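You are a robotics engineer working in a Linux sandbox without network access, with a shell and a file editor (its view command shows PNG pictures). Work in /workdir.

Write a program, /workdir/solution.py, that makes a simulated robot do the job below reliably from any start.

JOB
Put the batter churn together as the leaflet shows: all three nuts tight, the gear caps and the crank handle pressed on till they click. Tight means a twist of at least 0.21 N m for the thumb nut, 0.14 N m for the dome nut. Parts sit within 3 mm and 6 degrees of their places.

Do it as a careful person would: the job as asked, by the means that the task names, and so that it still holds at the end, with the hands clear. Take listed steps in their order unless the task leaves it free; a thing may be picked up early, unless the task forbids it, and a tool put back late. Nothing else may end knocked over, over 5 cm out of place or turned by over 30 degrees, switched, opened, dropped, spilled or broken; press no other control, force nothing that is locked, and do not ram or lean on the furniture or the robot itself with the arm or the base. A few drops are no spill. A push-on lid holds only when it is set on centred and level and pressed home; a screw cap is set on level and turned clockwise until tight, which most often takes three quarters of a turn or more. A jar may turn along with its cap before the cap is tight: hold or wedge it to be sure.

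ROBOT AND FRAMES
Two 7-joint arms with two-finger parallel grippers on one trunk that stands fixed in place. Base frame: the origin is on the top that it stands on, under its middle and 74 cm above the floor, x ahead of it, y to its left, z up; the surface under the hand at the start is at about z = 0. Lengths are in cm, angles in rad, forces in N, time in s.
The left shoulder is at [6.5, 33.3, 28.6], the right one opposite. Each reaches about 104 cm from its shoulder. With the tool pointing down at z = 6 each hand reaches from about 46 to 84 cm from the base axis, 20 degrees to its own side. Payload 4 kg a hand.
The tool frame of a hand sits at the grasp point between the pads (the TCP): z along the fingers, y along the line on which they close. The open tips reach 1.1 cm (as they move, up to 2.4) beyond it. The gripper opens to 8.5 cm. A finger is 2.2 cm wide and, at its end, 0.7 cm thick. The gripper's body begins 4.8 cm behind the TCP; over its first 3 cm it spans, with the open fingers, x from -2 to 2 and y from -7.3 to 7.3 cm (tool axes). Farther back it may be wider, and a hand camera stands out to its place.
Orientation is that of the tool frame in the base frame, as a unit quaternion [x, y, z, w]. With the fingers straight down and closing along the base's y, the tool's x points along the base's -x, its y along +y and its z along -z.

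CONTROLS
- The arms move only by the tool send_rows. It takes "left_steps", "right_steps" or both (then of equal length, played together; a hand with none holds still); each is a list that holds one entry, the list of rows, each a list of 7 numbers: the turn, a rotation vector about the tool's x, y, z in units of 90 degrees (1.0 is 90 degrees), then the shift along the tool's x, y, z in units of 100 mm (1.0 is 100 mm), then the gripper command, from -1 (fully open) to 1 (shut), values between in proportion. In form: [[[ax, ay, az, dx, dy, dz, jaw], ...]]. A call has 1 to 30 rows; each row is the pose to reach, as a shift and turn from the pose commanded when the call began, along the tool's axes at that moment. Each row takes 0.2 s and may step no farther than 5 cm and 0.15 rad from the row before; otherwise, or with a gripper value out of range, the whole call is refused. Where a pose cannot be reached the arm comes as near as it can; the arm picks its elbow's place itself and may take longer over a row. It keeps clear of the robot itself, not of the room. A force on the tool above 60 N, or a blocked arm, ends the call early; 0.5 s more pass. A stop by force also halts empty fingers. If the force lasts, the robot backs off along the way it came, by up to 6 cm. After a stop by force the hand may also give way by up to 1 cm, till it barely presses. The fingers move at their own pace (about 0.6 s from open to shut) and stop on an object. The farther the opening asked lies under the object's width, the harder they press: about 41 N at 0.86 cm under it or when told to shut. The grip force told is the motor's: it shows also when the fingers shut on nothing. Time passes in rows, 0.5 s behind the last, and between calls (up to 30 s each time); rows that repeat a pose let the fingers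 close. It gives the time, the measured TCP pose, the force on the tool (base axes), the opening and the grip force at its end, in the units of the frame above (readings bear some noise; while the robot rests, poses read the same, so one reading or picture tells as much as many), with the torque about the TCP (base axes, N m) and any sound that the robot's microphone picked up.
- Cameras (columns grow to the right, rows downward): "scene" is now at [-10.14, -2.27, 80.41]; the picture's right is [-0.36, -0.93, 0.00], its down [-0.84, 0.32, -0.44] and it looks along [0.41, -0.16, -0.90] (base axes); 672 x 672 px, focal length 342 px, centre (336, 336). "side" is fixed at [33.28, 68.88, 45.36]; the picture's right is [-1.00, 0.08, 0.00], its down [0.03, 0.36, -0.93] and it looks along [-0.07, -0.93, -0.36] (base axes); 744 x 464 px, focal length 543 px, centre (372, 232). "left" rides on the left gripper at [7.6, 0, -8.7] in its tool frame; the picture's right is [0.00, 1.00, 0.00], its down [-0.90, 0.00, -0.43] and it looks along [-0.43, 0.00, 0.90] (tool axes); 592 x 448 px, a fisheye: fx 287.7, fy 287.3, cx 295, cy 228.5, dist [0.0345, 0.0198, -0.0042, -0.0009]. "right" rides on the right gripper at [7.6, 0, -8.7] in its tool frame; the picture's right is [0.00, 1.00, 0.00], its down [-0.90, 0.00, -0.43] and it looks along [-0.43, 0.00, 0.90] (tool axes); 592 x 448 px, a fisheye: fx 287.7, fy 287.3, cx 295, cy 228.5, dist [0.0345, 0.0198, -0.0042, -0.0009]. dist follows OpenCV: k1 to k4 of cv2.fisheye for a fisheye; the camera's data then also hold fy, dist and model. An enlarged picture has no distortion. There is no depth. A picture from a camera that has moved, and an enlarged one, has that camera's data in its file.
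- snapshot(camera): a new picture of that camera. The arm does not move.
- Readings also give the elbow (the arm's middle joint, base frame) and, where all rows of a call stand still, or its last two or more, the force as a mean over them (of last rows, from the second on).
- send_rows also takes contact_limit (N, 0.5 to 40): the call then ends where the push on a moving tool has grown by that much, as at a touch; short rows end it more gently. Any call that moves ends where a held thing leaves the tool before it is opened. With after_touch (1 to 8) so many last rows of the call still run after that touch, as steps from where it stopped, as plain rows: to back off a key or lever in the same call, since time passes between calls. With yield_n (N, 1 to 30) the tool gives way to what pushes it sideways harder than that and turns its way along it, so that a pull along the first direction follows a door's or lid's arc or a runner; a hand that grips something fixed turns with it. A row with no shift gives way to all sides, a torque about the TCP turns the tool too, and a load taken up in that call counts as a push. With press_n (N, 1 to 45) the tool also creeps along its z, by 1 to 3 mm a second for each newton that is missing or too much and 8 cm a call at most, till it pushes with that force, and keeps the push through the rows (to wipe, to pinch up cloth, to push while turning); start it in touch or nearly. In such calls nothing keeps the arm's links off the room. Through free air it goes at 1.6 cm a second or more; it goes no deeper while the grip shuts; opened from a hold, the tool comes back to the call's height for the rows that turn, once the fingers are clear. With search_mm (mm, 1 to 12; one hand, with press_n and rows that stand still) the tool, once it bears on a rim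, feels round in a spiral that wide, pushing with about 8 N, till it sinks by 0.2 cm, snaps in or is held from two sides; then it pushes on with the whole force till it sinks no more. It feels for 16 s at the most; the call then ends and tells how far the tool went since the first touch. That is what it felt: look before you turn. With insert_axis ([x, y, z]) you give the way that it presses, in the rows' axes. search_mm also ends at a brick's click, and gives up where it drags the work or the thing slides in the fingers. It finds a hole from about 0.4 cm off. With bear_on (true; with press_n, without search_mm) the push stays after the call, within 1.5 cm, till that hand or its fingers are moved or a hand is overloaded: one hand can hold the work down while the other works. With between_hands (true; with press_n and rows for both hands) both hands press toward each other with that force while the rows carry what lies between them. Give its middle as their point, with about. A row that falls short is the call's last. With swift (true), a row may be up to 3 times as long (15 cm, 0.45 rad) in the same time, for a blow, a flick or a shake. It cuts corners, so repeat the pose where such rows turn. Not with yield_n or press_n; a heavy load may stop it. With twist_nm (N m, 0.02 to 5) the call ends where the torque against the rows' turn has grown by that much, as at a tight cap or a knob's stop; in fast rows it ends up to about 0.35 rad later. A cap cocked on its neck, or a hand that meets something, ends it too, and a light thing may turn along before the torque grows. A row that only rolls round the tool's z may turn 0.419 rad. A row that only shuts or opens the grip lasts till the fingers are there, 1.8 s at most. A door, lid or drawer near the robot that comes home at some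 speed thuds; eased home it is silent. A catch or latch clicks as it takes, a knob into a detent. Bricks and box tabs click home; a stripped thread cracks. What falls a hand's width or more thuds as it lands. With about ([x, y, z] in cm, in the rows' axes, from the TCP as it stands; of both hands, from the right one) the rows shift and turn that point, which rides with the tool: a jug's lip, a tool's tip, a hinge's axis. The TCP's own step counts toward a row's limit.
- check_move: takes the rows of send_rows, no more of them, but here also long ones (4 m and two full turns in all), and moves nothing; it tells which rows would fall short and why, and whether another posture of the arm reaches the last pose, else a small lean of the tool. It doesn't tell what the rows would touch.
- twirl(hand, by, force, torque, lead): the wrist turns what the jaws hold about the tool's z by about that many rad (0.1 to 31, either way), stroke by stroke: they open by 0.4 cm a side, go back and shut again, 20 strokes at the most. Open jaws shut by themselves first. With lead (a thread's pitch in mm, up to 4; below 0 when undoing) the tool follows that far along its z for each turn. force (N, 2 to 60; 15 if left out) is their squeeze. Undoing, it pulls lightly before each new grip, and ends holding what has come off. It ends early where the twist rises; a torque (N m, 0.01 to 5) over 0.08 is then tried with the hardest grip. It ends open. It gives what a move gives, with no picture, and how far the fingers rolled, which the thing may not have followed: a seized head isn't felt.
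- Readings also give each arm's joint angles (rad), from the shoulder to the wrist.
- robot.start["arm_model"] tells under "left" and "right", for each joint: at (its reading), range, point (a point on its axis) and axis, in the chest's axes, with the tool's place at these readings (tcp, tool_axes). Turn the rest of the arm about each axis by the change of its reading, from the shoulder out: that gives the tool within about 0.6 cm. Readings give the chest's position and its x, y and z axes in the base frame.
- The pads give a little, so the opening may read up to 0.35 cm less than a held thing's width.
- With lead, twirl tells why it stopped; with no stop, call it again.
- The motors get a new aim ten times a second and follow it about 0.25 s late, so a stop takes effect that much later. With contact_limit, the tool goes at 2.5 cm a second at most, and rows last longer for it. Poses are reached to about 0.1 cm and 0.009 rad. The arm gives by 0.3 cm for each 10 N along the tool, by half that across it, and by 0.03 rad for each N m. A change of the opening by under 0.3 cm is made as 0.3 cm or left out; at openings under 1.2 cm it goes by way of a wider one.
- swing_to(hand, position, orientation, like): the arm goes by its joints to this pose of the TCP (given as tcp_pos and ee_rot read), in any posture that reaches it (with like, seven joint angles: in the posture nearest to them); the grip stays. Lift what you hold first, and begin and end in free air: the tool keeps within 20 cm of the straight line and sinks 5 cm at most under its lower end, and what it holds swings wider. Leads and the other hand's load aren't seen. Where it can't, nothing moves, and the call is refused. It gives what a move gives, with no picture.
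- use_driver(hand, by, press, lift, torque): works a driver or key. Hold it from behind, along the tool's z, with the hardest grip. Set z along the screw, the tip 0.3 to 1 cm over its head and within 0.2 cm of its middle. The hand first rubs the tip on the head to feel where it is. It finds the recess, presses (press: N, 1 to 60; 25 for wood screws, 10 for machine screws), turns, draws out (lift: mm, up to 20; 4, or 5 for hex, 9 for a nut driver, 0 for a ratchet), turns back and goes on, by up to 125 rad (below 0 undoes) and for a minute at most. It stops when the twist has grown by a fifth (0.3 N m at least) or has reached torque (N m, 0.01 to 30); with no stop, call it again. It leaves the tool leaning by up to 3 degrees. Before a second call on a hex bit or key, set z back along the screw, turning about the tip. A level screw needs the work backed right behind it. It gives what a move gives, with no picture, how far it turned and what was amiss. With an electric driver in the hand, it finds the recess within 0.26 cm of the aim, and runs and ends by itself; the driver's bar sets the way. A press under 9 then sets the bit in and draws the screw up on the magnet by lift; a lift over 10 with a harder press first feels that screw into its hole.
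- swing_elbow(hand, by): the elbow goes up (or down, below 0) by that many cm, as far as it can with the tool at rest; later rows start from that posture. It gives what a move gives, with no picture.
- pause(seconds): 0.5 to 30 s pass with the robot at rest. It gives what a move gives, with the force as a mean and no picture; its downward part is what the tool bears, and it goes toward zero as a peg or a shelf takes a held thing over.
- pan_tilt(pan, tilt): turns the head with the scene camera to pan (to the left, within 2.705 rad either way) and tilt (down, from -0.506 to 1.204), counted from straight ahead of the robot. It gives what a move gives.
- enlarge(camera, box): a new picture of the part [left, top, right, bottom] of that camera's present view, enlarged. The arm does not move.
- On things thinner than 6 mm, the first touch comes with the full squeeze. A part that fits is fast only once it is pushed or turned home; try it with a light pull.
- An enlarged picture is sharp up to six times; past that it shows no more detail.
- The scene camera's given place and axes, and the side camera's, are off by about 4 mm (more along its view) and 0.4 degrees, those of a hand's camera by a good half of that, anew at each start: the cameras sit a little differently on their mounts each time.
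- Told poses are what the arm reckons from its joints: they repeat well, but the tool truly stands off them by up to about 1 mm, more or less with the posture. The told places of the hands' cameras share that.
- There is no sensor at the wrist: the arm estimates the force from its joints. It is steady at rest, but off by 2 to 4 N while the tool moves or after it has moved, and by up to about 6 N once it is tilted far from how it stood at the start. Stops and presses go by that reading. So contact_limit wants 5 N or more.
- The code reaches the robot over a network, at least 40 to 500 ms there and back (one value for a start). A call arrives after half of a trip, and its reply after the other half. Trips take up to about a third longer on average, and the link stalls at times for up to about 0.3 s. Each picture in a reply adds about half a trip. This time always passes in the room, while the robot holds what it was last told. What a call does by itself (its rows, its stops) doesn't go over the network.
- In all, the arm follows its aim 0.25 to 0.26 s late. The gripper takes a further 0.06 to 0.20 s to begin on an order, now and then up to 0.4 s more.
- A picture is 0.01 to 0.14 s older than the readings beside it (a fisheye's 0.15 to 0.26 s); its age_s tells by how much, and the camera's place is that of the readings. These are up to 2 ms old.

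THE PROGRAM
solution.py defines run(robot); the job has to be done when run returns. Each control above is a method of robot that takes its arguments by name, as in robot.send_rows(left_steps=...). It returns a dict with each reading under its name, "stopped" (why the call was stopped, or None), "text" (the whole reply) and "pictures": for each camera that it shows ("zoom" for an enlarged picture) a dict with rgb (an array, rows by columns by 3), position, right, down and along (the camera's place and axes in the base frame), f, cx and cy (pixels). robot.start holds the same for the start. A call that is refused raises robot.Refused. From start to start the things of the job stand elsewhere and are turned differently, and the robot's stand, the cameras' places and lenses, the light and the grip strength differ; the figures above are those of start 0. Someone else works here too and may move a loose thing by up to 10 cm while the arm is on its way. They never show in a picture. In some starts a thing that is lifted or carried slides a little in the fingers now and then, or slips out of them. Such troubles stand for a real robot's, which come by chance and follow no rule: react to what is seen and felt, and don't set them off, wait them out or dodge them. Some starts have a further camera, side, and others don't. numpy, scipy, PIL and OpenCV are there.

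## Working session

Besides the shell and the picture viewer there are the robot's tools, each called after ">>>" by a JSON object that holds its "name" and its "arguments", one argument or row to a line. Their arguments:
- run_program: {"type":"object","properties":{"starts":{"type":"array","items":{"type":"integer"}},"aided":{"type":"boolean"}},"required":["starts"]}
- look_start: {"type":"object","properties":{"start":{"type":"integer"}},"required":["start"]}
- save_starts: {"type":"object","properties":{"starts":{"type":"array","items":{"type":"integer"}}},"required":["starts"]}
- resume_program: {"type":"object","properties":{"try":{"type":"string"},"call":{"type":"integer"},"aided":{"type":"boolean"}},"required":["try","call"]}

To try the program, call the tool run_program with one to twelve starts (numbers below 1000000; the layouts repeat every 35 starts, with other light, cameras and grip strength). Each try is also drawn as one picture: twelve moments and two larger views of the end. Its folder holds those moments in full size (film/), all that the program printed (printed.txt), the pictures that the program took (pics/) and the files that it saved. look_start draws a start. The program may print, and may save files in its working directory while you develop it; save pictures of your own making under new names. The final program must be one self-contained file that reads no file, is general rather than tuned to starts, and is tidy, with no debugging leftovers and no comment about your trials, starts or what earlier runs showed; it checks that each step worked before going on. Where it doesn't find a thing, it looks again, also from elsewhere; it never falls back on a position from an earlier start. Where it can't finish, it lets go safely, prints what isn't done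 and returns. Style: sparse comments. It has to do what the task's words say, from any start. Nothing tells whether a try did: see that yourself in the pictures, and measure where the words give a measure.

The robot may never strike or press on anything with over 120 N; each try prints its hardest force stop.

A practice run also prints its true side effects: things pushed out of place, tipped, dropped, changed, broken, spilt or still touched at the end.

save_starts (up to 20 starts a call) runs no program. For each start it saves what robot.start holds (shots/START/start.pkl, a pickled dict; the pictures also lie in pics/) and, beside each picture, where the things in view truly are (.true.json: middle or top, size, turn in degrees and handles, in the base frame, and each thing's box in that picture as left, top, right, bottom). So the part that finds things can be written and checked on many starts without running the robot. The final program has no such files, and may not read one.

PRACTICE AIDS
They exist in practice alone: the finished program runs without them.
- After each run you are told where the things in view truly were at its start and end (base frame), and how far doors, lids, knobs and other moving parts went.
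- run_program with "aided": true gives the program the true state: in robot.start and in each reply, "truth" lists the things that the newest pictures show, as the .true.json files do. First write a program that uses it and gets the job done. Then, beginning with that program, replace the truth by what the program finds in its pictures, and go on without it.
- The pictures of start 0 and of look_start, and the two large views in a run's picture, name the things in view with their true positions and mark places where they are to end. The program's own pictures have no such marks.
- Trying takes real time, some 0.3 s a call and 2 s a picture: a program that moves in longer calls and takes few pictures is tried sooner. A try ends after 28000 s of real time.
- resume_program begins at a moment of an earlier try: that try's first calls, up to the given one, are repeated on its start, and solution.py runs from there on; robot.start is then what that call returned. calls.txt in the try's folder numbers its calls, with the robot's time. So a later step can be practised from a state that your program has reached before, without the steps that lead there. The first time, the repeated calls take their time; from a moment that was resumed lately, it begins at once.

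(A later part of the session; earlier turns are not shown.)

```bash
cd /workdir && cat src/d_arm.py src/e_world.py
```

```text
# ---------------------------------------------------------------- arms

MAST = mast_shape()


def box_distance(points, low, high):
    beyond = np.maximum(low - points, points - high)
    return np.linalg.norm(np.maximum(beyond, 0), axis=-1) + np.minimum(beyond.max(-1), 0)


def link_distance(points, a, b):
    share = np.clip((points - a) @ (b - a) / ((b - a) @ (b - a)), 0, 1)
    return np.linalg.norm(points - a - share[:, None] * (b - a), axis=1)


class Linkage:
    """An arm as shoulder, elbow and wrist joints, sized from the robot's own model of it."""

    def __init__(self, model, chest):
        pose, points, axes = np.eye(4), [], []
        for at, point, axis in zip(model["at"], model["point"], model["axis"]):
            points.append(apply(pose, point) + chest)
            axes.append(pose[:3, :3] @ axis)
            pose = pose @ frame(point) @ turn(unit(np.array(axis)), -at) @ frame(-np.array(point))
        self.shoulder = np.r_[points[0][:2], points[1][2]]
        self.lengths = np.diff([points[1][2], points[3][2], points[5][2], (apply(pose, model["tcp"]) + chest)[2]])
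        self.signs = np.round(np.sum(axes, axis=1))
        self.low, self.high = np.array(model["range"]).T

    def forward(self, joints):
        """The tool's pose, the elbow and the wrist."""
        a, pose, stops = joints * self.signs, frame(self.shoulder), []
        for k, length in enumerate(self.lengths):
            pose = pose @ turn(UP, a[2 * k]) @ turn(Y, a[2 * k + 1]) @ shift(z=length)
            stops.append(pose[:3, 3])
        return pose @ turn(UP, a[6] + PI), stops[0], stops[1]

    def solve(self, tool, roll_margin=0.2):
        """The elbow-up joint angles for a tool pose, or None."""
        upper, lower, last = self.lengths
        wrist = tool[:3, 3] - last * tool[:3, 2] - self.shoulder
        span = np.linalg.norm(wrist)
        if not 15 < span < upper + lower - 1:
            return None
        swing = np.arctan2(wrist[1], wrist[0])
        lean = np.arctan2(np.hypot(*wrist[:2]), wrist[2]) - np.arccos((upper ** 2 + span ** 2 - lower ** 2) / (2 * upper * span))
        bend = PI - np.arccos((upper ** 2 + lower ** 2 - span ** 2) / (2 * upper * lower))
        rest = turn(Y, -lean - bend) @ turn(UP, -swing) @ tool @ turn(UP, PI)
        spin = np.arctan2(rest[1, 2], rest[0, 2]) if np.hypot(rest[0, 2], rest[1, 2]) > 0.02 else 0.0
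        spin = wrap(spin, PI) if abs(spin) > 2.2 else spin
        rest = turn(UP, -spin) @ rest
        nod = np.arctan2(rest[0, 2], rest[2, 2])
        joints = np.array([swing, lean, 0, bend, spin, nod, yaw_of(turn(Y, -nod) @ rest)]) * self.signs
        margin = np.array([0.8, 0.1, 0, 0.06, 0.3, 0.08, roll_margin])
        if lean < -0.6 or (joints < self.low + margin).any() or (joints > self.high - margin).any():
            return None
        return joints

    def links(self, joints):
        """Capsules (end, end, radius) round the arm from its base to the gripper."""
        tool, elbow, wrist = self.forward(joints)
        return [(self.shoulder * (1, 1, 0), self.shoulder - 8 * UP, 5.0), (self.shoulder, elbow, 6.0),
                (elbow, wrist, 5.2), (wrist, tool[:3, 3] - 17 * tool[:3, 2], 4.6)]

    def shape(self, joints, count=5):
        """The first links of the arm; the fifth is the gripper."""
        shape = Shape(0.8)
        for link in self.links(joints)[:count]:
            shape.tube(*link)
        if count == 5:
            shape = shape + Shape(0.8).slab(oblong(8, 7.3), -16, 2.4, (2, 0)).moved(self.forward(joints)[0])
        return shape


class Hand:
    def __init__(self, robot, side, readings):
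        self.robot, self.side, self.readings = robot, side, readings
        self.other = None
        self.linkage = Linkage(robot.start["arm_model"][side], np.array(robot.start["chest position"]))
        self.lens = View(robot.start["pictures"][side], np.eye(4), MOUNT, 0)
        self.lens.screen = Shape()
        self.mount = MOUNT
        self.jaw = -1.0
        self.load = None
        self.grip = None
        self.heard = ""
        self.still = False

    def read(self, name):
        return np.array(self.readings[f"{self.side}_{name}"], float)

    @property
    def pose(self):
        return frame(self.read("tcp_pos"), Rotation.from_quat(self.read("ee_rot")).as_matrix())

    @property
    def joints(self):
        return self.read("joint angles")

    @property
    def opening(self):
        return float(self.read("grip_width"))

    @property
    def load_points(self):
        return None if self.load is None else apply(self.grip, self.load.kind.shape.cloud)

    def call(self, control, **arguments):
        reply = getattr(self.robot, control)(**arguments)
        self.readings.update(reply)
        self.heard += reply["text"]
        self.still = False
        return reply

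    def rows(self, steps, **options):
        rows = [[*(step[3:] / (PI / 2)), *(step[:3] / 10), self.jaw] for step in np.array(steps, float)]
        return self.call("send_rows", **{self.side + "_steps": [np.array(rows).tolist()]}, **options)

    def move(self, target, pace=2.5, **options):
        """Goes straight to a pose, by pace cm a row; returns why it was stopped, if it was."""
        while True:
            way = six_of(inverse(self.pose) @ target)
            roll_only = np.linalg.norm(way[:3]) < 0.3 and np.linalg.norm(way[3:5]) < 0.02
            count = int(max(np.linalg.norm(way[:3]) / pace, np.linalg.norm(way[3:]) / (0.13 if roll_only else 0.1))) + 1
            before = self.pose
            stopped = self.rows([way * (k + 1) / count for k in range(min(count, 30))], **options)["stopped"]
            if stopped or count <= 30 or np.allclose(before, self.pose, atol=0.05):
                return stopped

    def settle(self, target, within=0.025):
        for _ in range(5):
            miss = six_of(inverse(self.pose) @ target)
            if np.linalg.norm(miss[:2]) < within and abs(miss[2]) < 0.1 and np.linalg.norm(miss[3:]) < 0.008:
                break
            self.move(target)

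    def swing(self, target, joints):
        try:
            reply = self.call("swing_to", hand=self.side, position=target[:3, 3].tolist(), like=joints.tolist(),
                              orientation=Rotation.from_matrix(target[:3, :3]).as_quat().tolist())
        except self.robot.Refused:
            return False
        return not reply["stopped"] and np.linalg.norm(self.pose[:3, 3] - target[:3, 3]) < 0.5

    def open(self, width):
        self.jaw = float(np.clip(1 - width / 4.25, -1, 1))
        self.rows([np.zeros(6)])

    def rest(self):
        if not self.still:
            self.call("pause", seconds=0.5)
            self.still = True

    def glance(self):
        self.rest()
        picture = self.robot.snapshot(camera=self.side)["pictures"][self.side]
        arms = self.linkage.shape(self.joints, 2) + self.other.linkage.shape(self.other.joints) + MAST
        return View(picture, self.pose, self.mount, self.opening, arms)

    def look(self, point, radius):
        """A picture of that much round a point, enlarged as far as it goes."""
        self.rest()
        local = apply(inverse(self.pose @ self.mount), point)
        half = max(48, self.lens.focal[0] * np.arctan(radius / np.linalg.norm(local)))
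        if half > 100 and half + np.linalg.norm(self.lens.pixels(local) - self.lens.centre) > 200:
            return self.glance()
        middle = np.clip(self.lens.pixels(local), half, self.lens.size - half)
        box = [int(edge) for edge in (*(middle - half), *(middle + half))]
        picture = self.robot.enlarge(camera=self.side, box=box)["pictures"]["zoom"]
        return View(picture, self.pose, self.mount, self.opening)

    def inspect(self, pose, spots):
        """Close looks at those spots of a thing that are in view."""
        points = apply(pose, spots[:, :3])
        seen = self.lens.shows(apply(MOUNT @ inverse(self.pose @ self.mount), points), 10)
        return [self.look(point, radius) for point, radius in zip(points[seen], spots[seen, 3])]


# ---------------------------------------------------------------- things

FLAT = (0.5, 0.5, 0.1, 0.004, 0.004, 0.2)
LOOSE = (0.5, 0.5, 0.5, 0.2, 0.2, 0.2)
UPRIGHT_LEANS = (0, 0.15, 0.3, 0.45, 0.6, -0.2, -0.4)


def pinch(width, lowest, lean=0.0):
    """The tool's pose on an upright part, closing along y, with the pads ending at a height."""
    side = 1 if lean >= 0 else -1
    return (shift(-side * (1.1 - 1.15 * abs(lean)), 0, lowest) @ DOWN @ turn(Y, lean)
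            @ shift(side * 1.1, 0, -tip_reach(width)))


def turns(count, period=2 * PI):
    return [turn(UP, k * period / count) for k in range(count)]


class Kind:
    """What a thing looks like and how it is held.

    patch: its colour, the middle of that colour and the patch's half sizes. folds: its symmetry about z, 0 if round.
    spots: (x, y, z, radius) of what is worth a close look. hold: the width between the pads and their lowest z.
    """

    def __init__(self, name, shape, patch, folds=0, count=1, spots=None, hold=None, leans=UPRIGHT_LEANS,
                 sides=(np.eye(4),), twins=(), rests=(np.eye(4),), outline=None, spread=FLAT, keyed=True):
        self.name, self.shape, self.folds, self.count, self.twins = name, shape, folds, count, twins
        self.colour, self.mark, self.size = patch[0], np.array(patch[1], float), patch[2:]
        self.rests, self.outline, self.spread = rests, outline or shape, spread
        low, high = shape.cloud.min(0), shape.cloud.max(0)
        self.top, self.middle = high[2], (low + high) / 2
        self.radius = np.linalg.norm(shape.cloud - self.middle, axis=1).max()
        self.spots = np.array(spots or [(*self.middle, self.radius + 0.8)], float)
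        self.width, self.lowest = hold or (0, 0)
        self.leans, self.sides = leans, sides
        self.keys = folds if keyed else 0
        self.symmetries = turns(self.keys or 24)


def tipped(tilt, height):
    return shift(z=height) @ turn(Y, tilt)


FOOT = Kind("foot", foot_shape(), ("red", (0, 0, 1.2), 13, 7.5), 2, spots=[(x, 0, 11.3, 2.2) for x in (POST_X, -POST_X)])
TRAY = Kind("tray", tray_shape(), ("grey", (0, 0, 0.4), 14.5, 8.3), 2)
RACK = Kind("rack", rack_shape(), ("wood", (0, 0, 4), 12, 2.7), 1)
LEAFLET = Kind("leaflet", leaflet_shape(), ("grey", (0, 0, 0), 15, 21), 1)
BOWL = Kind("bowl", bowl_shape(), ("grey", (0, 0, 5), 8, 7.9), hold=(0.25, 5.2),
            sides=[shift(0, 7.82, 6.3) @ turn(X, -0.12) @ shift(z=-6.3)])
BRIDGE = Kind("bridge", bridge_shape(), ("red", (0, 0, 0), 12.5, 2.7), 2, hold=(0.8, 2.4), sides=turns(12, PI),
              spots=[(9.2, 0, 0, 4.2), (-9.2, 0, 0, 4.2), (0, 0, 2.5, 5.5)], spread=LOOSE,
              rests=[shift(z=z) @ turn(X, roll) for z, roll in ((1.2, 0), (3, 0), (3, 0.3), (3, -0.3), (3, 0.55), (3, -0.55))])
THUMB_NUT = Kind("thumb nut", thumb_nut_shape(), ("brass", (0, 0, 0.9), 1.3, 1.3), count=2, hold=(2.62, 0.2))
WIPER = Kind("wiper", wiper_shape(), ("green", (0, 0, 1.2), 1.1, 1.1), 2, 2, hold=(1.56, 0.25), rests=[shift(z=8.0)],
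             spread=(0.5, 0.5, 0.2, 0.03, 0.03, 0.2))
BEATER = Kind("beater", beater_shape() + cage_shape(), ("white", (0, 0, -0.1), 1.4, 1.4), 4, 2, hold=(0.65, 0.85),
              leans=(0, -0.25, 0.25, -0.5, -0.8, -0.65, -0.95), twins=turns(9, PI / 2), outline=beater_shape(),
              spread=LOOSE, keyed=False,
              rests=[tipped(1.52, 1.9), tipped(1.2, 4.4), tipped(0.89, 6.6), tipped(0.1, 9.4)])
SMALL_GEAR = Kind("small gear", small_gear_shape(), ("white", (0, 0, 1.6), 1.2, 1.2), 4, 2, hold=(2.35, 0.3),
                  sides=turns(8, PI / 2), twins=turns(4, PI / 2))
CAP = Kind("gear cap", cap_shape(), ("black", (0, 0, 0.7), 0.9, 0.9), count=2, hold=(1.6, 0.2))
LARGE_GEAR = Kind("large gear", large_gear_shape(), ("white", (0, 0, 2), 2.1, 2.1), 4, hold=(1.48, 3.5),
                  twins=turns(LARGE_TEETH))
CRANK = Kind("crank arm", crank_shape(), ("red", (3, 0, 0.8), 3.8, 1.3), 1, hold=(3.0, 0.15), sides=turns(2))
DOME_NUT = Kind("dome nut", dome_nut_shape(), ("white", (0, 0, 1.4), 1.2, 1.2), hold=(2.5, 0.2))
HANDLE = Kind("crank handle", handle_shape(), ("black", (0, 0, 2), 1.3, 1.3), hold=(2.45, 1.2))
LARGE = (FOOT, TRAY, BRIDGE, BOWL)
SMALL = (WIPER, CRANK, THUMB_NUT, LARGE_GEAR, SMALL_GEAR, HANDLE, CAP, DOME_NUT, BEATER)


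class Thing:
    def __init__(self, kind, pose, score=1.0):
        self.kind, self.pose, self.score, self.fitted = kind, pose, score, False

    @property
    def body(self):
        return self.kind.shape.moved(self.pose)

    @property
    def middle(self):
        return apply(self.pose, self.kind.middle)


class Seat:
    """A part's place on another thing.

    entry: how far above that place the part first meets it. spots: where to look, from that place.
    """

    def __init__(self, host, offset, entry, spots, marks=None, ways=(np.eye(4),)):
        self.host, self.offset, self.entry, self.ways = host, offset, entry, ways
        self.spots = np.array(spots, float)
        self.marks = marks or host.kind.shape.moved(inverse(offset))

    @property
    def pose(self):
        return self.host.pose @ self.offset


def recognise(kind, views, poses, reach, step, cover):
    """The best fit of a kind of thing near any of the poses."""
    fit = locate(kind.outline, views, poses, lattice(reach, step), step, kind.spread, cover)
    if kind.twins and fit.score > 0.15:
        twins = scan(kind.shape, views, [fit.pose @ twin for twin in kind.twins], np.zeros((1, 3)), 0.05, cover)
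        fit = max((Fit(kind.shape, views, pose, kind.spread, 0.2, cover) for pose in twins), key=lambda fit: fit.score)
    return fit


class Scene:
    """Where the things and the walls are."""
    SURE, LIKELY = 0.55, 0.4

    def __init__(self):
        self.things = []
        self.right_wall = None

    def all(self, kind):
        return [thing for thing in self.things if thing.kind is kind]

    def one(self, kind):
        return next(iter(self.all(kind)), None)

    def missing(self, kinds=LARGE + SMALL):
        return [kind for kind in kinds if len(self.all(kind)) < kind.count]

    @property
    def walls(self):
        """The x of the far wall, against which the leaflet stands, and the y of the right one."""
        leaflet = self.one(LEAFLET)
        return (leaflet.pose[0, 3] + LEAFLET_DEPTH if leaflet else 66.0), self.right_wall or -42.0

    def floor(self, point):
        tray = self.one(TRAY)
        return TRAY_TOP if tray and (abs(apply(inverse(tray.pose), point)[:2]) < TRAY.size).all() else 0.0

    def cover(self, without=(), near=None):
        things = [thing for thing in self.things if thing not in without]
        if near is not None:
            things = [thing for thing in things if apart(thing.middle, near) < thing.kind.radius + 14]
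        cover = Shape()
        cover.solids = [planes for thing in things for planes in thing.body.solids]
        return cover

    def note(self, kind, fit):
        """Takes in a find, unless better ones already account for its place or its kind."""
        found = Thing(kind, fit.pose, fit.score)
        rivals = [thing for thing in self.things if not thing.fitted and np.linalg.norm(thing.middle - found.middle) < 2.0]
        if not rivals and len(self.all(kind)) >= kind.count:
            rivals = [min(self.all(kind), key=lambda thing: thing.score + thing.fitted)]
        if fit.score > self.LIKELY and all(thing.score < fit.score and not thing.fitted for thing in rivals):
            self.things = [thing for thing in self.things if thing not in rivals]
            if len(self.all(kind)) < kind.count:
                self.things.append(found)

    def unexplained(self, chart):
        """The cells of a map that lie on the table and show no thing already known for sure."""
        far, right = self.walls
        points = chart.POINTS[::2, ::2]
        known = self.cover([thing for thing in self.things if thing.score < self.SURE and thing.kind in SMALL or thing.kind is RACK])
        free = ~known.hides(points.reshape(-1, 3) * (1, 1, 0.6), chart.view.eye, -0.3).reshape(points.shape[:2])
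        free &= (points[..., 0] < far + 3) & (points[..., 1] > (self.right_wall or -88) + 0.5)
        free &= points[..., 1] < (right + 119 if self.right_wall else 88)
        return cv2.resize(free.astype(np.uint8), chart.valid.shape[::-1], interpolation=cv2.INTER_NEAREST) > 0

    def guesses(self, kind, patch, eye):
        """Poses in which a kind of thing would show as this patch."""
        if kind.size[0] > 1.5 * kind.size[1]:
            yaws = [yaw_of(patch) + k * PI + swing for k in range(2 // kind.folds) for swing in (-0.06, 0, 0.06)]
        elif kind is BEATER:
            yaws = np.arange(24) * PI / 12
        else:
            yaws = np.arange(0, 2 * PI / kind.folds, 0.2) if kind.folds else [0.0]
        poses, sight = [], patch[:3, 3] - eye
        for rest, yaw in itertools.product(kind.rests, yaws):
            pose = upright((0, 0, self.floor(patch[:3, 3]) * (kind in SMALL and kind is not WIPER)), yaw) @ rest
            mark = apply(pose, kind.mark)
            poses.append(frame(eye + sight * (mark[2] - eye[2]) / sight[2] - mark) @ pose)
        return poses

    def find_large(self, chart, views):
        self.right_wall = self.right_wall or chart.right_edge()
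        leaflet = self.one(LEAFLET)
        if not leaflet or leaflet.score < self.SURE:
            poses = [upright((51, y, 0), yaw) for y in range(-40, 41, 10) for yaw in (-0.08, -0.04, 0, 0.04, 0.08)]
            fit = locate(LEAFLET.shape, views, poses, lattice(7, 0.7), 0.7, FLAT, keep=5)
            if fit.count > 55:
                self.note(LEAFLET, fit)
        for kind in LARGE:
            for thing in self.all(kind):
                if not thing.fitted and len(views) > 1:
                    fit = recognise(kind, views, [thing.pose], 0.8, 0.4, self.cover([thing]))
                    thing.pose = fit.pose if fit.score > self.LIKELY else thing.pose
            if not self.all(kind):
                for patch in chart.patches(kind.colour, *kind.size, self.unexplained(chart))[:3]:
                    fit = recognise(kind, views, self.guesses(kind, patch, chart.view.eye), 2.5, 0.5, self.cover())
                    dbg('  large', kind.name, patch[:2, 3], round(fit.score, 2), fit.count)
                    if fit.count > 45:
                        self.note(kind, fit)

    def find_small(self, chart, hand):
        view, close_ups = chart.view, []
        chart.tray = (abs(apply(inverse(self.one(TRAY).pose), chart.POINTS)[..., :2]) < np.add(TRAY.size, 0.2)).all(-1)
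        for kind in SMALL:
            if sum(thing.score > self.SURE for thing in self.all(kind)) == kind.count:
                continue
            for patch in chart.patches(kind.colour, *kind.size, self.unexplained(chart))[:kind.count + 7]:
                if np.linalg.norm(patch[:3, 3] - view.eye) > 68:
                    continue
                ball = patch[:3, 3] + kind.radius * np.r_[np.eye(3), -np.eye(3)] * (1, 1, 0)
                close_up = next((other for other in close_ups if other.shows(ball).all()), None)
                if close_up is None:
                    close_up = hand.look(patch[:3, 3], kind.radius + 3)
                    close_ups.append(close_up)
                cover = self.cover([thing for thing in self.things if thing.kind in SMALL], patch[:3, 3])
                fit = recognise(kind, [close_up], self.guesses(kind, patch, view.eye), 1.0, 0.25, cover)
                dbg('  small', kind.name, patch[:2, 3], round(fit.score, 2), fit.count)
                self.note(kind, fit)
                if sum(thing.score > self.SURE for thing in self.all(kind)) == kind.count:
                    break
            if kind is WIPER and not self.one(RACK):
                poses = [upright(wiper.pose[:3, 3] * (1, 1, 0), yaw_of(wiper.pose) + flip + swing) @ shift(-slot)
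                         for wiper in self.all(WIPER) for flip in (0, PI) for swing in (-0.1, 0, 0.1) for slot in (4.85, 10.35)]
                if poses:
                    self.note(RACK, recognise(RACK, [view], poses, 1.0, 0.5, self.cover()))
```

```bash
cd /workdir && cat src/f_plan.py src/g_robot.py
```

```text
# ---------------------------------------------------------------- planning

SHELF_DEPTH, SHELF_LOW, SHELF_HIGH = 25.0, 68.5, 105.0
CORNERS = np.array(list(itertools.product((0, 1), repeat=3)))


def thinned(points, cell):
    return points[np.unique(np.round(points / cell), axis=0, return_index=True)[1]]


class Space:
    """What one arm has to keep clear of."""

    def __init__(self, scene, hand, without=(), other_joints=None):
        self.hand, self.linkage = hand, hand.linkage
        things = [apply(thing.pose, thing.kind.shape.cloud) for thing in scene.things
                  if thing not in without and thing is not hand.load]
        other = hand.other.linkage.shape(hand.other.joints if other_joints is None else other_joints)
        self.things = np.concatenate([np.full((1, 3), 999.0), *things])
        self.bulk = np.concatenate([other.cloud, MAST.cloud])
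        self.coarse = np.concatenate([thinned(self.things, 2.0), self.bulk])
        self.tree = cKDTree(np.concatenate([self.things, self.bulk]))
        self.tray = scene.one(TRAY)
        self.far, self.right = scene.walls

    def to_room(self, points):
        shelf = box_distance(points, np.array([self.far - SHELF_DEPTH, -200, SHELF_LOW]), np.array([200, 200, SHELF_HIGH]))
        return np.min([shelf, self.far - points[:, 0], points[:, 1] - self.right], 0)

    def to_table(self, points):
        heights = points[:, 2]
        if self.tray:
            half = np.array([*TRAY.size, TRAY_TOP])
            heights = np.minimum(heights, box_distance(apply(inverse(self.tray.pose), points), -half, half))
        return heights.min()

    def gap(self, joints, opening, tool=None, load=None):
        """The least room round the hand, the arm and the points of a load; bulky things are given more."""
        links = self.linkage.links(joints)
        tool = self.linkage.forward(joints)[0] if tool is None else tool
        boxes, local = hand_boxes(opening), inverse(tool)
        corners = np.where(CORNERS[:, None], boxes[:, 1], boxes[:, 0]).reshape(-1, 3)
        corners = apply(tool, np.r_[corners, corners * (1, -1, 1)])
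        gaps = [self.to_room(corners).min() - 0.7, self.to_table(corners) + 0.3]
        centre = apply(tool, (1, 0, -7))
        for points, extra in ((self.things, 0), (self.bulk, 1.5)):
            near = apply(local, points[((points - centre) ** 2).sum(1) < 15.5 ** 2])
            if len(near):
                near[:, 1] = abs(near[:, 1])
                gaps.append(box_distance(near[:, None], boxes[:, 0], boxes[:, 1]).min() - extra)
        for a, b, radius in links[1:]:
            line = a + np.linspace(0.15, 1, 8)[:, None] * (b - a)
            gaps += [link_distance(self.coarse, a, b).min() - radius - 1.2, self.to_room(line).min() - radius - 0.8]
        front = np.r_[corners, [links[3][0], links[3][1]]]
        body = np.r_[np.zeros(len(corners)), links[3][2], links[3][2]]
        if load is not None:
            load = apply(tool, load)
            gaps += [self.tree.query(load)[0].min(), self.to_table(load) + 0.3, self.to_room(load).min() - 0.7]
            front, body = np.r_[front, load], np.r_[body, np.zeros(len(load))]
        gaps += [(link_distance(front, a, b) - body).min() - radius - 1.5 for a, b, radius in links[:2]]
        return min(gaps)

    def reach(self, tool, opening, load=None):
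        """The joint angles for a tool pose and the room there; no room if it is out of reach."""
        joints = self.linkage.solve(tool)
        return (None, -9.0) if joints is None else (joints, self.gap(joints, opening, tool, load))

    def straight(self, a, b, opening, load=None):
        way = six_of(inverse(a) @ b)
        count = int(np.linalg.norm(way[:3]) / 1.5) + 2
        return min(self.reach(a @ twist(way * share), opening, load)[1] for share in np.linspace(0, 1, count))

    def passable(self, a, b, opening, load):
        count = int(abs((b - a) * (1.5, 1.5, 1.5, 1.5, 1, 1, 0.4)).max() / 0.06) + 3
        ends = [self.gap(joints, opening, load=load) for joints in (a, b)]
        for k in sorted(range(1, count), key=lambda k: k % 4):
            wanted = min(1.8, ends[0] - 0.15 + 0.25 * (k - 1), ends[1] - 0.15 + 0.25 * (count - 1 - k))
            if self.gap(a + (b - a) * k / count, opening, load=load) < wanted:
                return False
        return True

    def route(self, start, goal, opening, load):
        """Postures that lead from one to another in free air."""
        def raised(joints):
            tool = self.linkage.forward(joints)[0]
            inward = unit((self.linkage.shoulder + 28 * X - tool[:3, 3]) * (1, 1, 0))
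            for rise, draw in ((6, 0), (12, 0), (20, 0), (8, 10), (16, 12), (26, 8), (0, 14)):
                yield frame(min(rise, max(0, 36 - tool[2, 3])) * UP + draw * inward) @ tool

        poses = [*raised(start), *raised(goal)]
        for angle, radius, z in itertools.product((-0.9, -0.45, 0, 0.45, 0.9), (26, 36), (30, 38)):
            yaw = angle - (start[6] + goal[6]) / 2 * self.linkage.signs[6]
            poses.append(upright(self.linkage.shoulder * (1, 1, 0) + radius * heading(angle) + z * UP, yaw) @ DOWN)
        nodes = [start, goal] + [joints for joints, gap in (self.reach(pose, opening, load) for pose in poses) if gap > 1.8]
        cost = np.array([[np.linalg.norm(a - b) + 0.3 for b in nodes] for a in nodes])
        checked = set()
        for _ in range(150):
            before = dijkstra(cost, indices=1, return_predecessors=True)[1]
            if before[0] < 0:
                break
            path = [0]
            while path[-1] != 1:
                path.append(before[path[-1]])
            for i, j in zip(path, path[1:]):
                if (i, j) not in checked and not self.passable(nodes[i], nodes[j], opening, load):
                    cost[i, j] = cost[j, i] = np.inf
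                    break
                checked.add((i, j))
            else:
                return [nodes[k] for k in path[1:]]
        raise Trouble("there is no free way for the arm")


# ---------------------------------------------------------------- getting about and looking round

class Worker:
    def __init__(self, robot):
        readings = dict(robot.start)
        self.left, self.right = self.hands = [Hand(robot, side, readings) for side in ("left", "right")]
        self.left.other, self.right.other = self.right, self.left
        self.scene = Scene()

    def travel(self, hand, target):
        goal = hand.linkage.solve(target)
        if goal is None:
            raise Trouble("a pose is out of reach")
        for stop in Space(self.scene, hand).route(hand.joints, goal, hand.opening, hand.load_points):
            start = hand.joints
            count = int(abs(stop - start)[0] / 1.1) + 1
            for k in range(1, count + 1):
                joints = start + (stop - start) * k / count
                if not hand.swing(target if stop is goal and k == count else hand.linkage.forward(joints)[0], joints):
                    raise Trouble("the arm was stopped on its way")

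    def parking(self, hand):
        """The pose, as far out as the wall lets it, in which an arm waits."""
        outward = 1 if hand is self.left else -1
        space = Space(self.scene, hand)
        for angle in np.arange(1.2, -0.4, -0.15) * outward:
            pose = upright(hand.linkage.shoulder * (1, 1, 0) + 25 * heading(angle) + 35 * UP, angle) @ DOWN
            corners = apply(pose, [(x, y, -8) for x in (-6, 10) for y in (-7.3, 7.3)])
            if space.to_room(corners).min() > 3:
                break
        return pose

    def park(self, hand):
        pose = self.parking(hand)
        if np.linalg.norm(hand.pose[:3, 3] - pose[:3, 3]) > 2:
            self.travel(hand, pose)

    def draw_back(self):
        """Brings both hands out from under the shelf, without rising."""
        for hand in self.hands:
            if hand.pose[0, 3] > 33:
                hand.move(shift(32 - hand.pose[0, 3]) @ hand.pose)

    def lookouts(self):
        places = [(self.left, 30, 32, 0.2), (self.left, 31, 10, -0.1), (self.right, 30, -30, 0.0), (self.right, 32, -48, -0.3),
                  (self.right, 30, -29, 1.4), (self.right, 44, -30, -0.2), (self.right, 46, -58, 0.3), (self.right, 18, -60, -1.4),
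                  (self.right, 30, -14, 2.4), (self.left, 30, 46, -1.0), (self.left, 30, 12, -2.4), (self.left, 42, 34, 0.5)]
        for hand, x, y, yaw in places:
            for z in (34, 29, 25):
                pose = upright((x, y, z), yaw) @ DOWN @ turn(Y, 0.25)
                if Space(self.scene, hand, other_joints=hand.other.linkage.solve(self.parking(hand.other))).reach(pose, 8.5)[1] > 1:
                    yield hand, pose
                    break

    def explore(self):
        """Looks over the table from one place after another till all things are known."""
        views = []
        for hand, pose in self.lookouts():
            if Space(self.scene, hand).reach(pose, 8.5)[1] < 6:
                self.park(hand.other)
            self.travel(hand, pose)
            views.append(hand.glance())
            chart = Map(views[-1])
            self.scene.find_large(chart, views)
            if self.scene.one(TRAY):
                self.scene.find_small(chart, hand)
            doubtful = [thing for thing in self.scene.things if thing.kind in SMALL and thing.score < Scene.SURE]
            dbg('vantage', len(views), 'missing', [k.name for k in self.scene.missing()], 'doubtful', [t.kind.name for t in doubtful])
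            if self.scene.right_wall and not self.scene.missing() and (not doubtful or len(views) > 4):
                return

    def calibrate(self, hand):
        """Finds how the camera sits on the hand, by turning the hand over the foot."""
        foot, base = self.scene.one(FOOT), hand.linkage.shoulder * (1, 1, 0)
        out = foot.pose[:3, 3] - base
        place = base + unit(out) * np.clip(np.linalg.norm(out), 26, 58) + 25 * UP
        bearing, aside = np.arctan2(out[1], out[0]), np.cross(UP, unit(out))
        stations = []
        for roll, step in ((-2.2, 0), (-0.75, 0), (0.75, 0), (2.2, 0), (1.6, 7)):
            poses = [upright(place + side * step * aside, bearing + roll) @ DOWN for side in (1, -1)]
            self.travel(hand, max(poses, key=lambda pose: Space(self.scene, hand).reach(pose, hand.opening)[1]))
            views = [hand.glance()]
            coarse = recognise(FOOT, views, [foot.pose], 1.2, 0.3, self.scene.cover([foot]))
            views += hand.inspect(coarse.pose, FOOT.spots)
            fit = locate(FOOT.shape, views, [coarse.pose], lattice(0.4, 0.1, np.eye(3)), 0.1, (0.5, 0.5, 0.5, 0.01, 0.01, 0.02))
            stations += [(view, fit.pose) for view in views]
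        values, start = np.zeros(12), upright(foot.pose[:3, 3] * (1, 1, 0), yaw_of(foot.pose))
        spread = np.array([0.3] * 3 + [0.006] * 3 + [1, 1, 0.005, 0.002, 0.002, 0.05])
        for softness in (3, 1.5, 1):
            found = [matches(FOOT.shape, view, pose, 3 + softness) for view, pose in stations]

            def misses(values):
                camera, placed = MOUNT @ twist(values[:6]), start @ twist(values[6:])
                return np.concatenate([((view.pixels(apply(inverse(view.tool @ camera) @ placed, points)) - uv) * normal).sum(1)
                                       for (view, _), (points, uv, normal, _) in zip(stations, found)])

            weight = np.concatenate([match[3] for match in found])
            values = solve(misses, values, spread, weight, softness, 6)[0]
            for view, _ in stations:
                view.pose = view.tool @ MOUNT @ twist(values[:6])
            stations = [(view, start @ twist(values[6:])) for view, _ in stations]
        quality = Fit(FOOT.shape, [view for view, _ in stations], stations[0][1], FLAT, 0.1).score
        dbg('calib', hand.side, values[:3], values[3:6] * 1000, 'foot', stations[0][1][:3, 3], 'med', np.median(abs(misses(values))).round(2), 'q', round(quality, 2))
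        if quality < 0.5:
            raise Trouble("the views of the foot do not agree")
        hand.mount = MOUNT @ twist(values[:6])
        foot.pose, foot.fitted = upright(stations[0][1][:3, 3], yaw_of(stations[0][1])), True
```

```bash
cd /workdir && cat src/h_job.py src/x_job.py src/z_debug.py lib.py lg.sh build.sh ed.py; head -3 runs/010_start0/calls.txt; tail -3 runs/010_start0/calls.txt; ls runs
```

```text
# ---------------------------------------------------------------- picking and placing

APPROACH_SLACK, RELEASE_SLACK, LIFT = 1.7, 0.9, 5.5
OFFSETS = np.array([(x, y, z) for x, y, _ in lattice(7, 3.5) if np.hypot(x, y) < 8 for z in (0, 1.5, 3, 5.5, 9)])


class Plan:
    """Which hand takes a thing how (the tool's pose on it), and at which tool pose it leaves it."""

    def __init__(self, cost, hand, grasp, goal):
        self.cost, self.hand, self.grasp, self.goal = cost, hand, grasp, goal


def raised(pose, height):
    return shift(z=height) @ pose


def backed(kind, tool):
    """The tool drawn back till its fingers are off a part."""
    return tool @ shift(z=min(-1.5, kind.lowest - kind.top - 0.7))


def evened(thing):
    """The thing's pose; a round one is turned so that its y lies level."""
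    if thing.kind.keys or tilt_of(thing.pose) < 0.3:
        return thing.pose
    return along(thing.pose[:3, 3], thing.pose[:3, 2], UP)


class Handler(Worker):
    def spaces(self, without):
        return {hand: Space(self.scene, hand, without, hand.other.linkage.solve(self.parking(hand.other))) for hand in self.hands}

    @staticmethod
    def easiest(space, kind, tools, opening, rise, penalties=None):
        """The cheapest of some tool poses at which a part can be taken or left, with its cost."""
        options = []
        for tool, penalty in zip(tools, penalties or itertools.repeat(0.0)):
            joints = space.linkage.solve(tool, 0.35) if tool[2, 2] < -0.25 else None
            if joints is not None:
                options.append((penalty + 0.12 * joints[6] ** 2 + 0.1 * joints[4] ** 2 + 3 * abs(tool[2, 1]) ** 2, tool, joints))
        best = np.inf, None
        for cost, tool, joints in sorted(options, key=lambda option: option[0]):
            if cost >= best[0]:
                break
            gap = space.gap(joints, opening, tool)
            for pose in (backed(kind, tool), raised(tool, rise)):
                if gap > 0.2:
                    gap = min(gap, space.reach(pose, opening)[1])
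            cost += 3 * max(0, 1.0 - gap) ** 2
            if gap > 0.2 and cost < best[0]:
                best = cost, tool
        return best

    def plan(self, thing, seat, leans=None, hands=None):
        kind, plans, spaces = thing.kind, [], self.spaces([thing])
        pose = evened(thing)
        for lean in leans or kind.leans:
            base = 3 * abs(lean) + (lean < 0) * 0.5
            if plans and base > min(plan.cost for plan in plans):
                continue
            for hand, side in itertools.product(hands or self.hands, kind.sides):
                grasp = side @ pinch(kind.width, kind.lowest, lean)
                take, tool = self.easiest(spaces[hand], kind, [pose @ twin @ grasp for twin in kind.symmetries],
                                          kind.width + APPROACH_SLACK, LIFT)
                if tool is not None:
                    goals = [seat.pose @ way @ twin @ grasp for way in seat.ways for twin in kind.symmetries]
                    leave, goal = self.easiest(spaces[hand], kind, goals, kind.width + RELEASE_SLACK, seat.entry + 3)
                    if goal is not None:
                        plans.append(Plan(base + take + leave, hand, inverse(thing.pose) @ tool, inverse(seat.pose) @ goal))
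        return min(plans, key=lambda plan: plan.cost, default=None)

    def stations(self, hand, hover, points, opening, without):
        """A far and a near tool pose from which the points show well, in different directions."""
        space, cover, middle = Space(self.scene, hand), self.scene.cover(without, points.mean(0)), points.mean(0)
        screen = finger_shape(opening) + (hand.load.kind.shape.moved(hand.grip) if hand.load else Shape())
        eye, options = hand.mount[:3, 3], []
        for offset in OFFSETS:
            pose = frame(offset) @ hover
            local = apply(inverse(pose), points)
            seen = hand.lens.shows(local, 25) & ~screen.hides(local, eye, -0.1) & ~cover.hides(points, apply(pose, eye))
            options.append((seen.mean(), np.linalg.norm(offset), unit(apply(pose, eye) - middle), pose))

        def best(merit, toward):
            for option in sorted(options, key=merit, reverse=True):
                if space.reach(option[3], opening, hand.load_points)[1] > 0.5 or option[3] is toward:
                    if space.straight(option[3], toward, opening, hand.load_points) > least:
                        return option
            raise Trouble("there is no room to look")

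        least = min(0.3, space.reach(hover, opening, hand.load_points)[1] - 0.1)
        near = best(lambda option: option[0] - 0.035 * option[1], hover)
        far = best(lambda option: option[0] + min(np.arccos(min(1, option[2] @ near[2])), 0.6) + 0.3 * option[2][2]
                   + 0.03 * (option[3][2, 3] - hover[2, 3]) - 0.015 * option[1], near[3])
        return far[3], near[3]

    def take(self, thing, plan):
        hand, kind, opening = plan.hand, thing.kind, thing.kind.width + APPROACH_SLACK
        self.park(hand.other)
        points = apply(thing.pose, kind.outline.edges[::4, 0])
        far, near = self.stations(hand, backed(kind, thing.pose @ plan.grasp), points, opening, [thing])
        hand.open(opening)
        self.travel(hand, far)
        cover, expected = self.scene.cover([thing], thing.middle), thing.pose
        views = hand.inspect(expected, kind.spots + (0, 0, 0, 0.8))
        fit = recognise(kind, views, [expected], 1.2, 0.2, cover)
        dbg('far', kind.name, views[0].n, round(fit.score, 2), fit.count, six_of(inverse(expected) @ fit.pose))
        if fit.score < Scene.LIKELY:
            raise Trouble(f"the {kind.name} is not where it was")
        hand.move(frame(fit.pose[:3, 3] - expected[:3, 3]) @ near)
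        views += hand.inspect(fit.pose, kind.spots)
        prior = fit.pose if kind.spread is not FLAT else upright((*fit.pose[:2, 3], self.scene.floor(fit.pose[:3, 3])), yaw_of(fit.pose))
        fit = Fit(kind.shape, views, fit.pose, kind.spread, 0.3, cover, prior)
        dbg('near', views[-1].n, round(fit.score, 2), fit.count, fit.pose[:3, 3], 'tilt', round(tilt_of(fit.pose), 3), 'sd', fit.doubt[:3] * 10)
        if fit.score < Scene.LIKELY:
            raise Trouble(f"the {kind.name} is not where it was")
        thing.pose = fit.pose
        tool = matched(fit.pose, expected, kind.keys) @ plan.grasp
        hand.move(backed(kind, tool))
        hand.settle(backed(kind, tool), 0.06)
        if hand.move(tool, 0.4, contact_limit=9):
            raise Trouble(f"the fingers met something at the {kind.name}")
        hand.open(0)
        dbg('grip', hand.opening, six_of(inverse(tool) @ hand.pose))
        if not kind.width - 0.45 < hand.opening < kind.width + 0.45:
            raise Trouble(f"the {kind.name} is not in the fingers")
        hand.load, hand.grip = thing, shift(y=-(inverse(hand.pose) @ tool)[1, 3]) @ inverse(hand.pose) @ thing.pose
        hand.move(raised(hand.pose, LIFT), 1.0)
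        self.gauge(hand)

    def gauge(self, hand):
        """Measures how the load sits in the fingers."""
        kind, pads = hand.load.kind, hand.pose @ shift(z=1.5)
        views = hand.inspect(hand.pose @ hand.grip, kind.spots)
        shape = kind.shape.moved(shift(z=-1.5) @ hand.grip)
        fit = Fit(shape, views, pads, (0.1, 0.06, 0.02, 0.02, 0.03, 0.04), 0.25)
        free = Fit(shape, views, fit.pose, (0.3, 0.3, 0.3, 0.05, 0.05, 0.05), 0.15)
        dbg('held', views[0].n, round(fit.score, 2), fit.count, six_of(inverse(pads) @ fit.pose) * 10, 'free', round(free.score, 2), six_of(inverse(pads) @ free.pose) * 10)
        if fit.score < 0.3:
            raise Trouble(f"the {kind.name} has shifted in the fingers")
        hand.grip = inverse(hand.pose) @ fit.pose @ shift(z=-1.5) @ hand.grip
        return views

    def track(self, hand):
        """Checks where the churn stands now."""
        foot, view = self.scene.one(FOOT), hand.glance()
        parts = [thing for thing in self.scene.things if thing.fitted]
        frame_parts = [thing for thing in parts if thing.kind in LARGE]
        shape = sum((thing.body for thing in frame_parts), Shape()).moved(inverse(foot.pose))
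        cover = self.scene.cover(frame_parts + [hand.load]) + self.carried(hand)
        fit = Fit(shape, [view], foot.pose, (0.5, 0.5, 0.02, 0.002, 0.002, 0.05), 0.5, cover)
        dbg('track', view.n, round(fit.score, 2), fit.count, six_of(inverse(foot.pose) @ fit.pose) * 10)
        if fit.score < Scene.LIKELY:
            raise Trouble("the churn is not where it was")
        motion = upright((*fit.pose[:2, 3], foot.pose[2, 3]), yaw_of(fit.pose)) @ inverse(foot.pose)
        for thing in parts:
            thing.pose = motion @ thing.pose

    @staticmethod
    def carried(hand):
        return hand.load.kind.shape.moved(hand.pose @ hand.grip) if hand.load else Shape()

    def line_up(self, plan, seat):
        """Brings the load over its seat; returns the tool's pose with the load seated."""
        hand, kind = plan.hand, plan.hand.load.kind

        def seated(place):
            way = min(seat.ways, key=lambda way: abs(wrap(yaw_of(inverse(way) @ plan.goal @ hand.grip), 2 * PI / (kind.keys or 1))))
            return matched(place @ way, place @ plan.goal @ hand.grip, kind.keys) @ inverse(hand.grip)

        marks = seat.marks.edges[:, 0]
        marks = marks[(np.linalg.norm(marks[:, None] - seat.spots[:, :3], axis=-1) < 0.7 * seat.spots[:, 3]).any(1)]
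        before = seat.pose
        far, near = self.stations(hand, raised(seated(before), seat.entry + 0.6), apply(before, marks[::len(marks) // 40 + 1]),
                                  hand.opening, [hand.load, seat.host])
        self.travel(hand, far)
        self.track(hand)
        place, cover = seat.pose, self.scene.cover([hand.load, seat.host], seat.pose[:3, 3])
        views = hand.inspect(place, seat.spots)
        hand.move(place @ inverse(before) @ near, 1.5)
        views += hand.inspect(place, seat.spots)
        for view in views:
            view.screen = view.screen + kind.shape.moved(view.tool @ hand.grip)
        fit = locate(seat.marks, views, [place], lattice(0.4, 0.06) , 0.06, (0.3, 0.3, 0.08, 0.002, 0.002, 0.05), cover)
        dbg('seat', views[0].n, round(fit.score, 2), fit.count, six_of(inverse(place) @ fit.pose) * 10, 'sd', fit.doubt[:3] * 10)
        if fit.score < 0.3:
            raise Trouble(f"the place of the {kind.name} does not show")
        place = upright(fit.pose[:3, 3], yaw_of(fit.pose))
        hand.move(raised(seated(place), seat.entry + 0.6), 1.0)
        self.gauge(hand)
        hand.settle(raised(seated(place), seat.entry + 0.35))
        dbg('lined', six_of(inverse(raised(seated(place), seat.entry + 0.35)) @ hand.pose) * 10)
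        return seated(place)

    @staticmethod
    def lower(hand, goal, height, pace, limit=7):
        """Goes straight down to a height over the goal, or to a touch; returns the height reached."""
        drop = hand.pose[2, 3] - goal[2, 3] - height
        if drop > 0.02:
            hand.move(raised(hand.pose, -drop), pace, contact_limit=limit)
        return hand.pose[2, 3] - goal[2, 3]

    def insert(self, hand, goal, entry):
        for height, pace in ((entry - 0.35, 0.08), (0.4, 0.35), (-0.3, 0.08)):
            reached = self.lower(hand, goal, max(height, -0.3), pace)
            if reached > height + 0.12:
                break
        dbg('inserted', round(reached, 3), six_of(inverse(goal) @ hand.pose) * 10)
        return reached

    def let_go(self, hand):
        thing = hand.load
        thing.pose = hand.pose @ hand.grip
        hand.open(thing.kind.width + RELEASE_SLACK)
        hand.load = None
        hand.move(backed(thing.kind, hand.pose) @ shift(z=-1), 0.8)

    def confirm(self, hand, thing):
        views = hand.inspect(thing.pose, thing.kind.spots)
        fit = Fit(thing.kind.shape, views, thing.pose, (0.05, 0.05, 0.3, 0.01, 0.01, 0.05), 0.3, self.scene.cover([thing], thing.middle))
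        dbg('confirm', views[0].n, round(fit.score, 2), fit.count, six_of(inverse(thing.pose) @ fit.pose) * 10, fit.pose[:3, 3])
        thing.pose, thing.fitted = fit.pose, True

    def fit(self, kind, seat, finish=None, leans=None):
        options = [(self.plan(thing, seat, leans), thing) for thing in self.scene.all(kind) if not thing.fitted]
        plan, thing = min(((plan, thing) for plan, thing in options if plan), key=lambda option: option[0].cost)
        dbg('=====', kind.name, plan.hand.side, round(plan.cost, 2), 'lean', round(PI - tilt_of(plan.goal), 2), thing.middle)
        self.take(thing, plan)
        goal = self.line_up(plan, seat)
        if finish:
            finish(plan.hand, goal, seat)
        else:
            self.insert(plan.hand, goal, seat.entry)
        self.let_go(plan.hand)
        self.confirm(plan.hand, thing)
        return thing


def matched(pose, like, keys):
    """The pose turned about its z, as far as the part's symmetry allows, to lie nearest to another."""
    angle = yaw_of(inverse(pose) @ like)
    return pose @ turn(UP, angle - wrap(angle, 2 * PI / keys) if keys else angle)
def run(robot):
    w=restore(robot,Handler,'009_start0/ck_calib.pkl')
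    foot=w.scene.one(FOOT)
    w.fit(BOWL,Seat(foot,shift(z=FOOT_TOP),1.2,FOOT.spots-(0,0,FOOT_TOP,0)))
    checkpoint(w,'bowl')
    w.fit(BRIDGE,Seat(foot,shift(z=BRIDGE_TOP),2.3,FOOT.spots-(0,0,BRIDGE_TOP,0)))
    checkpoint(w,'bridge')

# ======== development harness (not part of the final file)
import pickle, time, traceback, sys
_L = open('log.txt', 'w'); _T0 = time.time()
np.set_printoptions(precision=2, suppress=True, linewidth=200, legacy='1.25')
def dbg(*a): print(*a, file=_L, flush=True)
class _Spy:
    def __init__(s, robot): s.r = robot; s.start = robot.start; s.Refused = robot.Refused; s.n = 0; s.pics = 0
    def __getattr__(s, name):
        def f(**k):
            side = k.get('hand') or k.get('camera') or ('left' if 'left_steps' in k else 'right' if 'right_steps' in k else '')
            opt = {a: b for a, b in k.items() if a not in ('left_steps', 'right_steps', 'hand', 'camera', 'orientation', 'like', 'position', 'box')}
            try: r = getattr(s.r, name)(**k)
            except s.r.Refused as e:
                dbg('   REFUSED', name, side, k.get('position'), e); raise
            s.n += 1
            extra = [l for l in r['text'].split('\n') if not l.startswith(('time_s', 'left_', 'right_', 'chest', 'head', 'left joints', 'right joints', 'truth'))]
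            if name in ('enlarge', 'snapshot'): s.pics += 1; return r
            if name == 'pause' and not extra: return r
            h = side or 'left'; st = k.get(h + '_steps')
            dbg(f"   #{s.n} t{r.get('time_s', 0):.0f} {h[0]} {name[:5]}", f"{len(st[0])}r j{st[0][-1][6]:.2f}" if st else '', opt or '', r.get(h + '_tcp_pos'), 'F', r.get(h + '_force'), 'w', r.get(h + '_grip_width'), r.get(h + '_gripper_force'),
                ('STOP ' + str(r['stopped'])) if r['stopped'] else '', ' | '.join(e for e in extra if e != r['stopped']))
            return r
        return f
_TN={'foot':'churn foot','bowl':'steel mixing bowl','bridge':'churn bridge','wiper':'bowl wiper','beater':'wire beater'}
def report(scene, T):
    for t in scene.things:
        c=[u for u in T if u['name']==_TN.get(t.kind.name,t.kind.name)]; e=''
        if c:
            u=min(c,key=lambda u:np.linalg.norm(u['centre']-t.middle)); e=f"err {t.middle-u['centre']} tilt {np.degrees(tilt_of(t.pose)):.0f}/{u['tilt']} yaw {np.degrees(yaw_of(t.pose)):.0f}/{u['yaw']}"
        dbg(' ',t.kind.name,t.middle.round(1),round(t.score,2),e)
    dbg('walls',scene.walls)
_pick=[]
_V=View.__init__
def _vi(s,picture,tool,mount,opening,arms=None):
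    _V(s,picture,tool,mount,opening,arms); s.raw=(picture,tool,mount,opening); s.n=len(_pick); _pick.append(1)
    if _KEEP:
        import os; os.makedirs('v',exist_ok=True)
        p=dict(picture); p['rgb']=cv2.imencode('.jpg',picture['rgb'],[1,95])[1]; pickle.dump((p,tool,mount,opening,arms and arms.solids),open(f'v/{s.n}.pkl','wb'))
View.__init__=_vi
_KEEP=True
_run = run
def run(robot):
    spy = _Spy(robot)
    global _START
    _START = robot.start
    try: _run(spy)
    except Exception:
        dbg(''.join(l for l in traceback.format_exc().splitlines(True)[-9:] if '^^' not in l)); print(traceback.format_exc().splitlines()[-1])
    dbg('real', round(time.time() - _T0), 'cpu', round(time.process_time()), 'calls', spy.n, 'pics', spy.pics)
_KINDS={k.name:k for k in LARGE+SMALL+(RACK,LEAFLET)}
def checkpoint(w,name):
    r=w.left.robot; dbg('CHECKPOINT',name,'call',r.n,'real',round(time.time()-_T0))
    pickle.dump(([(t.kind.name,t.pose,t.score,t.fitted) for t in w.scene.things],w.scene.right_wall,[(h.mount,h.jaw) for h in w.hands],{k:v for k,v in w.left.readings.items() if k not in('pictures',)},_START),open(f'ck_{name}.pkl','wb'))
def restore(robot,cls,path):
    things,wall,hands,readings,start=pickle.load(open('/workdir/runs/'+path,'rb'))
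    global _START
    _START=start; robot.start={**start,**readings,**{k:v for k,v in robot.start.items() if k!='pictures'}}
    w=cls(robot); w.scene.right_wall=wall
    for n,p,s,f in things: t=Thing(_KINDS[n],p,s); t.fitted=f; w.scene.things.append(t)
    for h,(m,j) in zip(w.hands,hands): h.mount,h.jaw=m,j
    return w
import glob,pickle,json
from PIL import Image
for _f in sorted(glob.glob('/workdir/src/[a-h]_*.py')): exec(compile(open(_f).read(),_f,'exec'))
np.set_printoptions(precision=2,suppress=True,linewidth=170)
from tr import truth
def views_of(run):
    return [(s,View(p,T,MOUNT,8.5),q) for s,p,T,q in pickle.load(open(run+'/survey.pkl','rb'))]
def draw(view,shape,pose,im=None,col=(0,255,255),gain=1.3):
    im=np.clip(view.rgb*gain,0,255).astype(np.uint8) if im is None else im
    for u in view.sight(shape,pose)[1]: cv2.circle(im,(int(u[0]*16),int(u[1]*16)),14,col,-1,cv2.LINE_AA,4)
    return im
def save(ims,cols,w=None,name='m'):
    ims=[cv2.resize(m,(w,int(m.shape[0]*w/m.shape[1])),interpolation=cv2.INTER_AREA) if w else m for m in ims]
    h=max(m.shape[0] for m in ims); w=max(m.shape[1] for m in ims); W=np.zeros((h*((len(ims)+cols-1)//cols),w*cols,3),np.uint8)
    for i,m in enumerate(ims): W[i//cols*h:i//cols*h+m.shape[0],i%cols*w:i%cols*w+m.shape[1]]=m
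    Image.fromarray(W).save(f'/workdir/pics/{name}.png')
def dbg(*a): pass
def V(run,n):
    p,tool,mount,opening,arms=pickle.load(open(f'/workdir/runs/{run}/v/{n}.pkl','rb')); p['rgb']=cv2.imdecode(p['rgb'],1)
    a=Shape(); a.solids=arms or []
    return View(p,tool,mount,opening,a)
def allV(run): 
    import os
    return {n:V(run,n) for n in range(2,len(os.listdir(f'/workdir/runs/{run}/v')))}
def crop(view,shape,pose,r,size=300,gain=1.4,cover=None,at=None):
    c=apply(pose,(shape.cloud.min(0)+shape.cloud.max(0))/2) if at is None else at; u=view.project(c[None])[0]; k=size/2/(r*view.scale(c))
    im=cv2.warpAffine(np.clip(view.rgb*gain,0,255).astype(np.uint8),np.array([[k,0,size/2-k*u[0]],[0,k,size/2-k*u[1]]]),(size,size),flags=cv2.INTER_CUBIC)
    for p in (view.sight(shape,pose,cover)[1]-u)*k+size/2: cv2.circle(im,(int(p[0]*16),int(p[1]*16)),14,(0,255,255),-1,cv2.LINE_AA,4)
    return im
grep -v '^  small\|^  large\|^vantage' /workdir/runs/$1/log.txt | awk '!/^   #/ || /STOP|click|thud|leant|crack|left the/' | sed 's/  */ /g; s/\[ /[/g; s/ \]/]/g' | cut -c1-${2:-170}
cd /workdir; cat src/[a-h]_*.py "$@" src/z_debug.py > solution.py; python -c "import ast;ast.parse(open('solution.py').read())"
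def sub(p,a,b,n=1):
    s=open('/workdir/src/'+p).read(); assert a in s,(p,a); assert n==0 or s.count(a)==n,(p,a,s.count(a)); open('/workdir/src/'+p,'w').write(s.replace(a,b))
def between(p,a,b,new):
    s=open('/workdir/src/'+p).read(); i=s.index(a); j=s.index(b,i) if b else len(s); open('/workdir/src/'+p,'w').write(s[:i]+new+s[j:])
1 1.3 s send_rows
2 3.1 s send_rows
3 8.1 s swing_to
185 297.3 s enlarge
186 297.8 s enlarge
187 298.3 s enlarge
002_start0
003_start0
004_start0
005_start0
006_start16
006_start2
006_start5
006_start7
007_start11
007_start16
007_start19
007_start3
007_start7
007_start8
008_start0
008_start11
008_start3
008_start7
009_start0
010_start0
```

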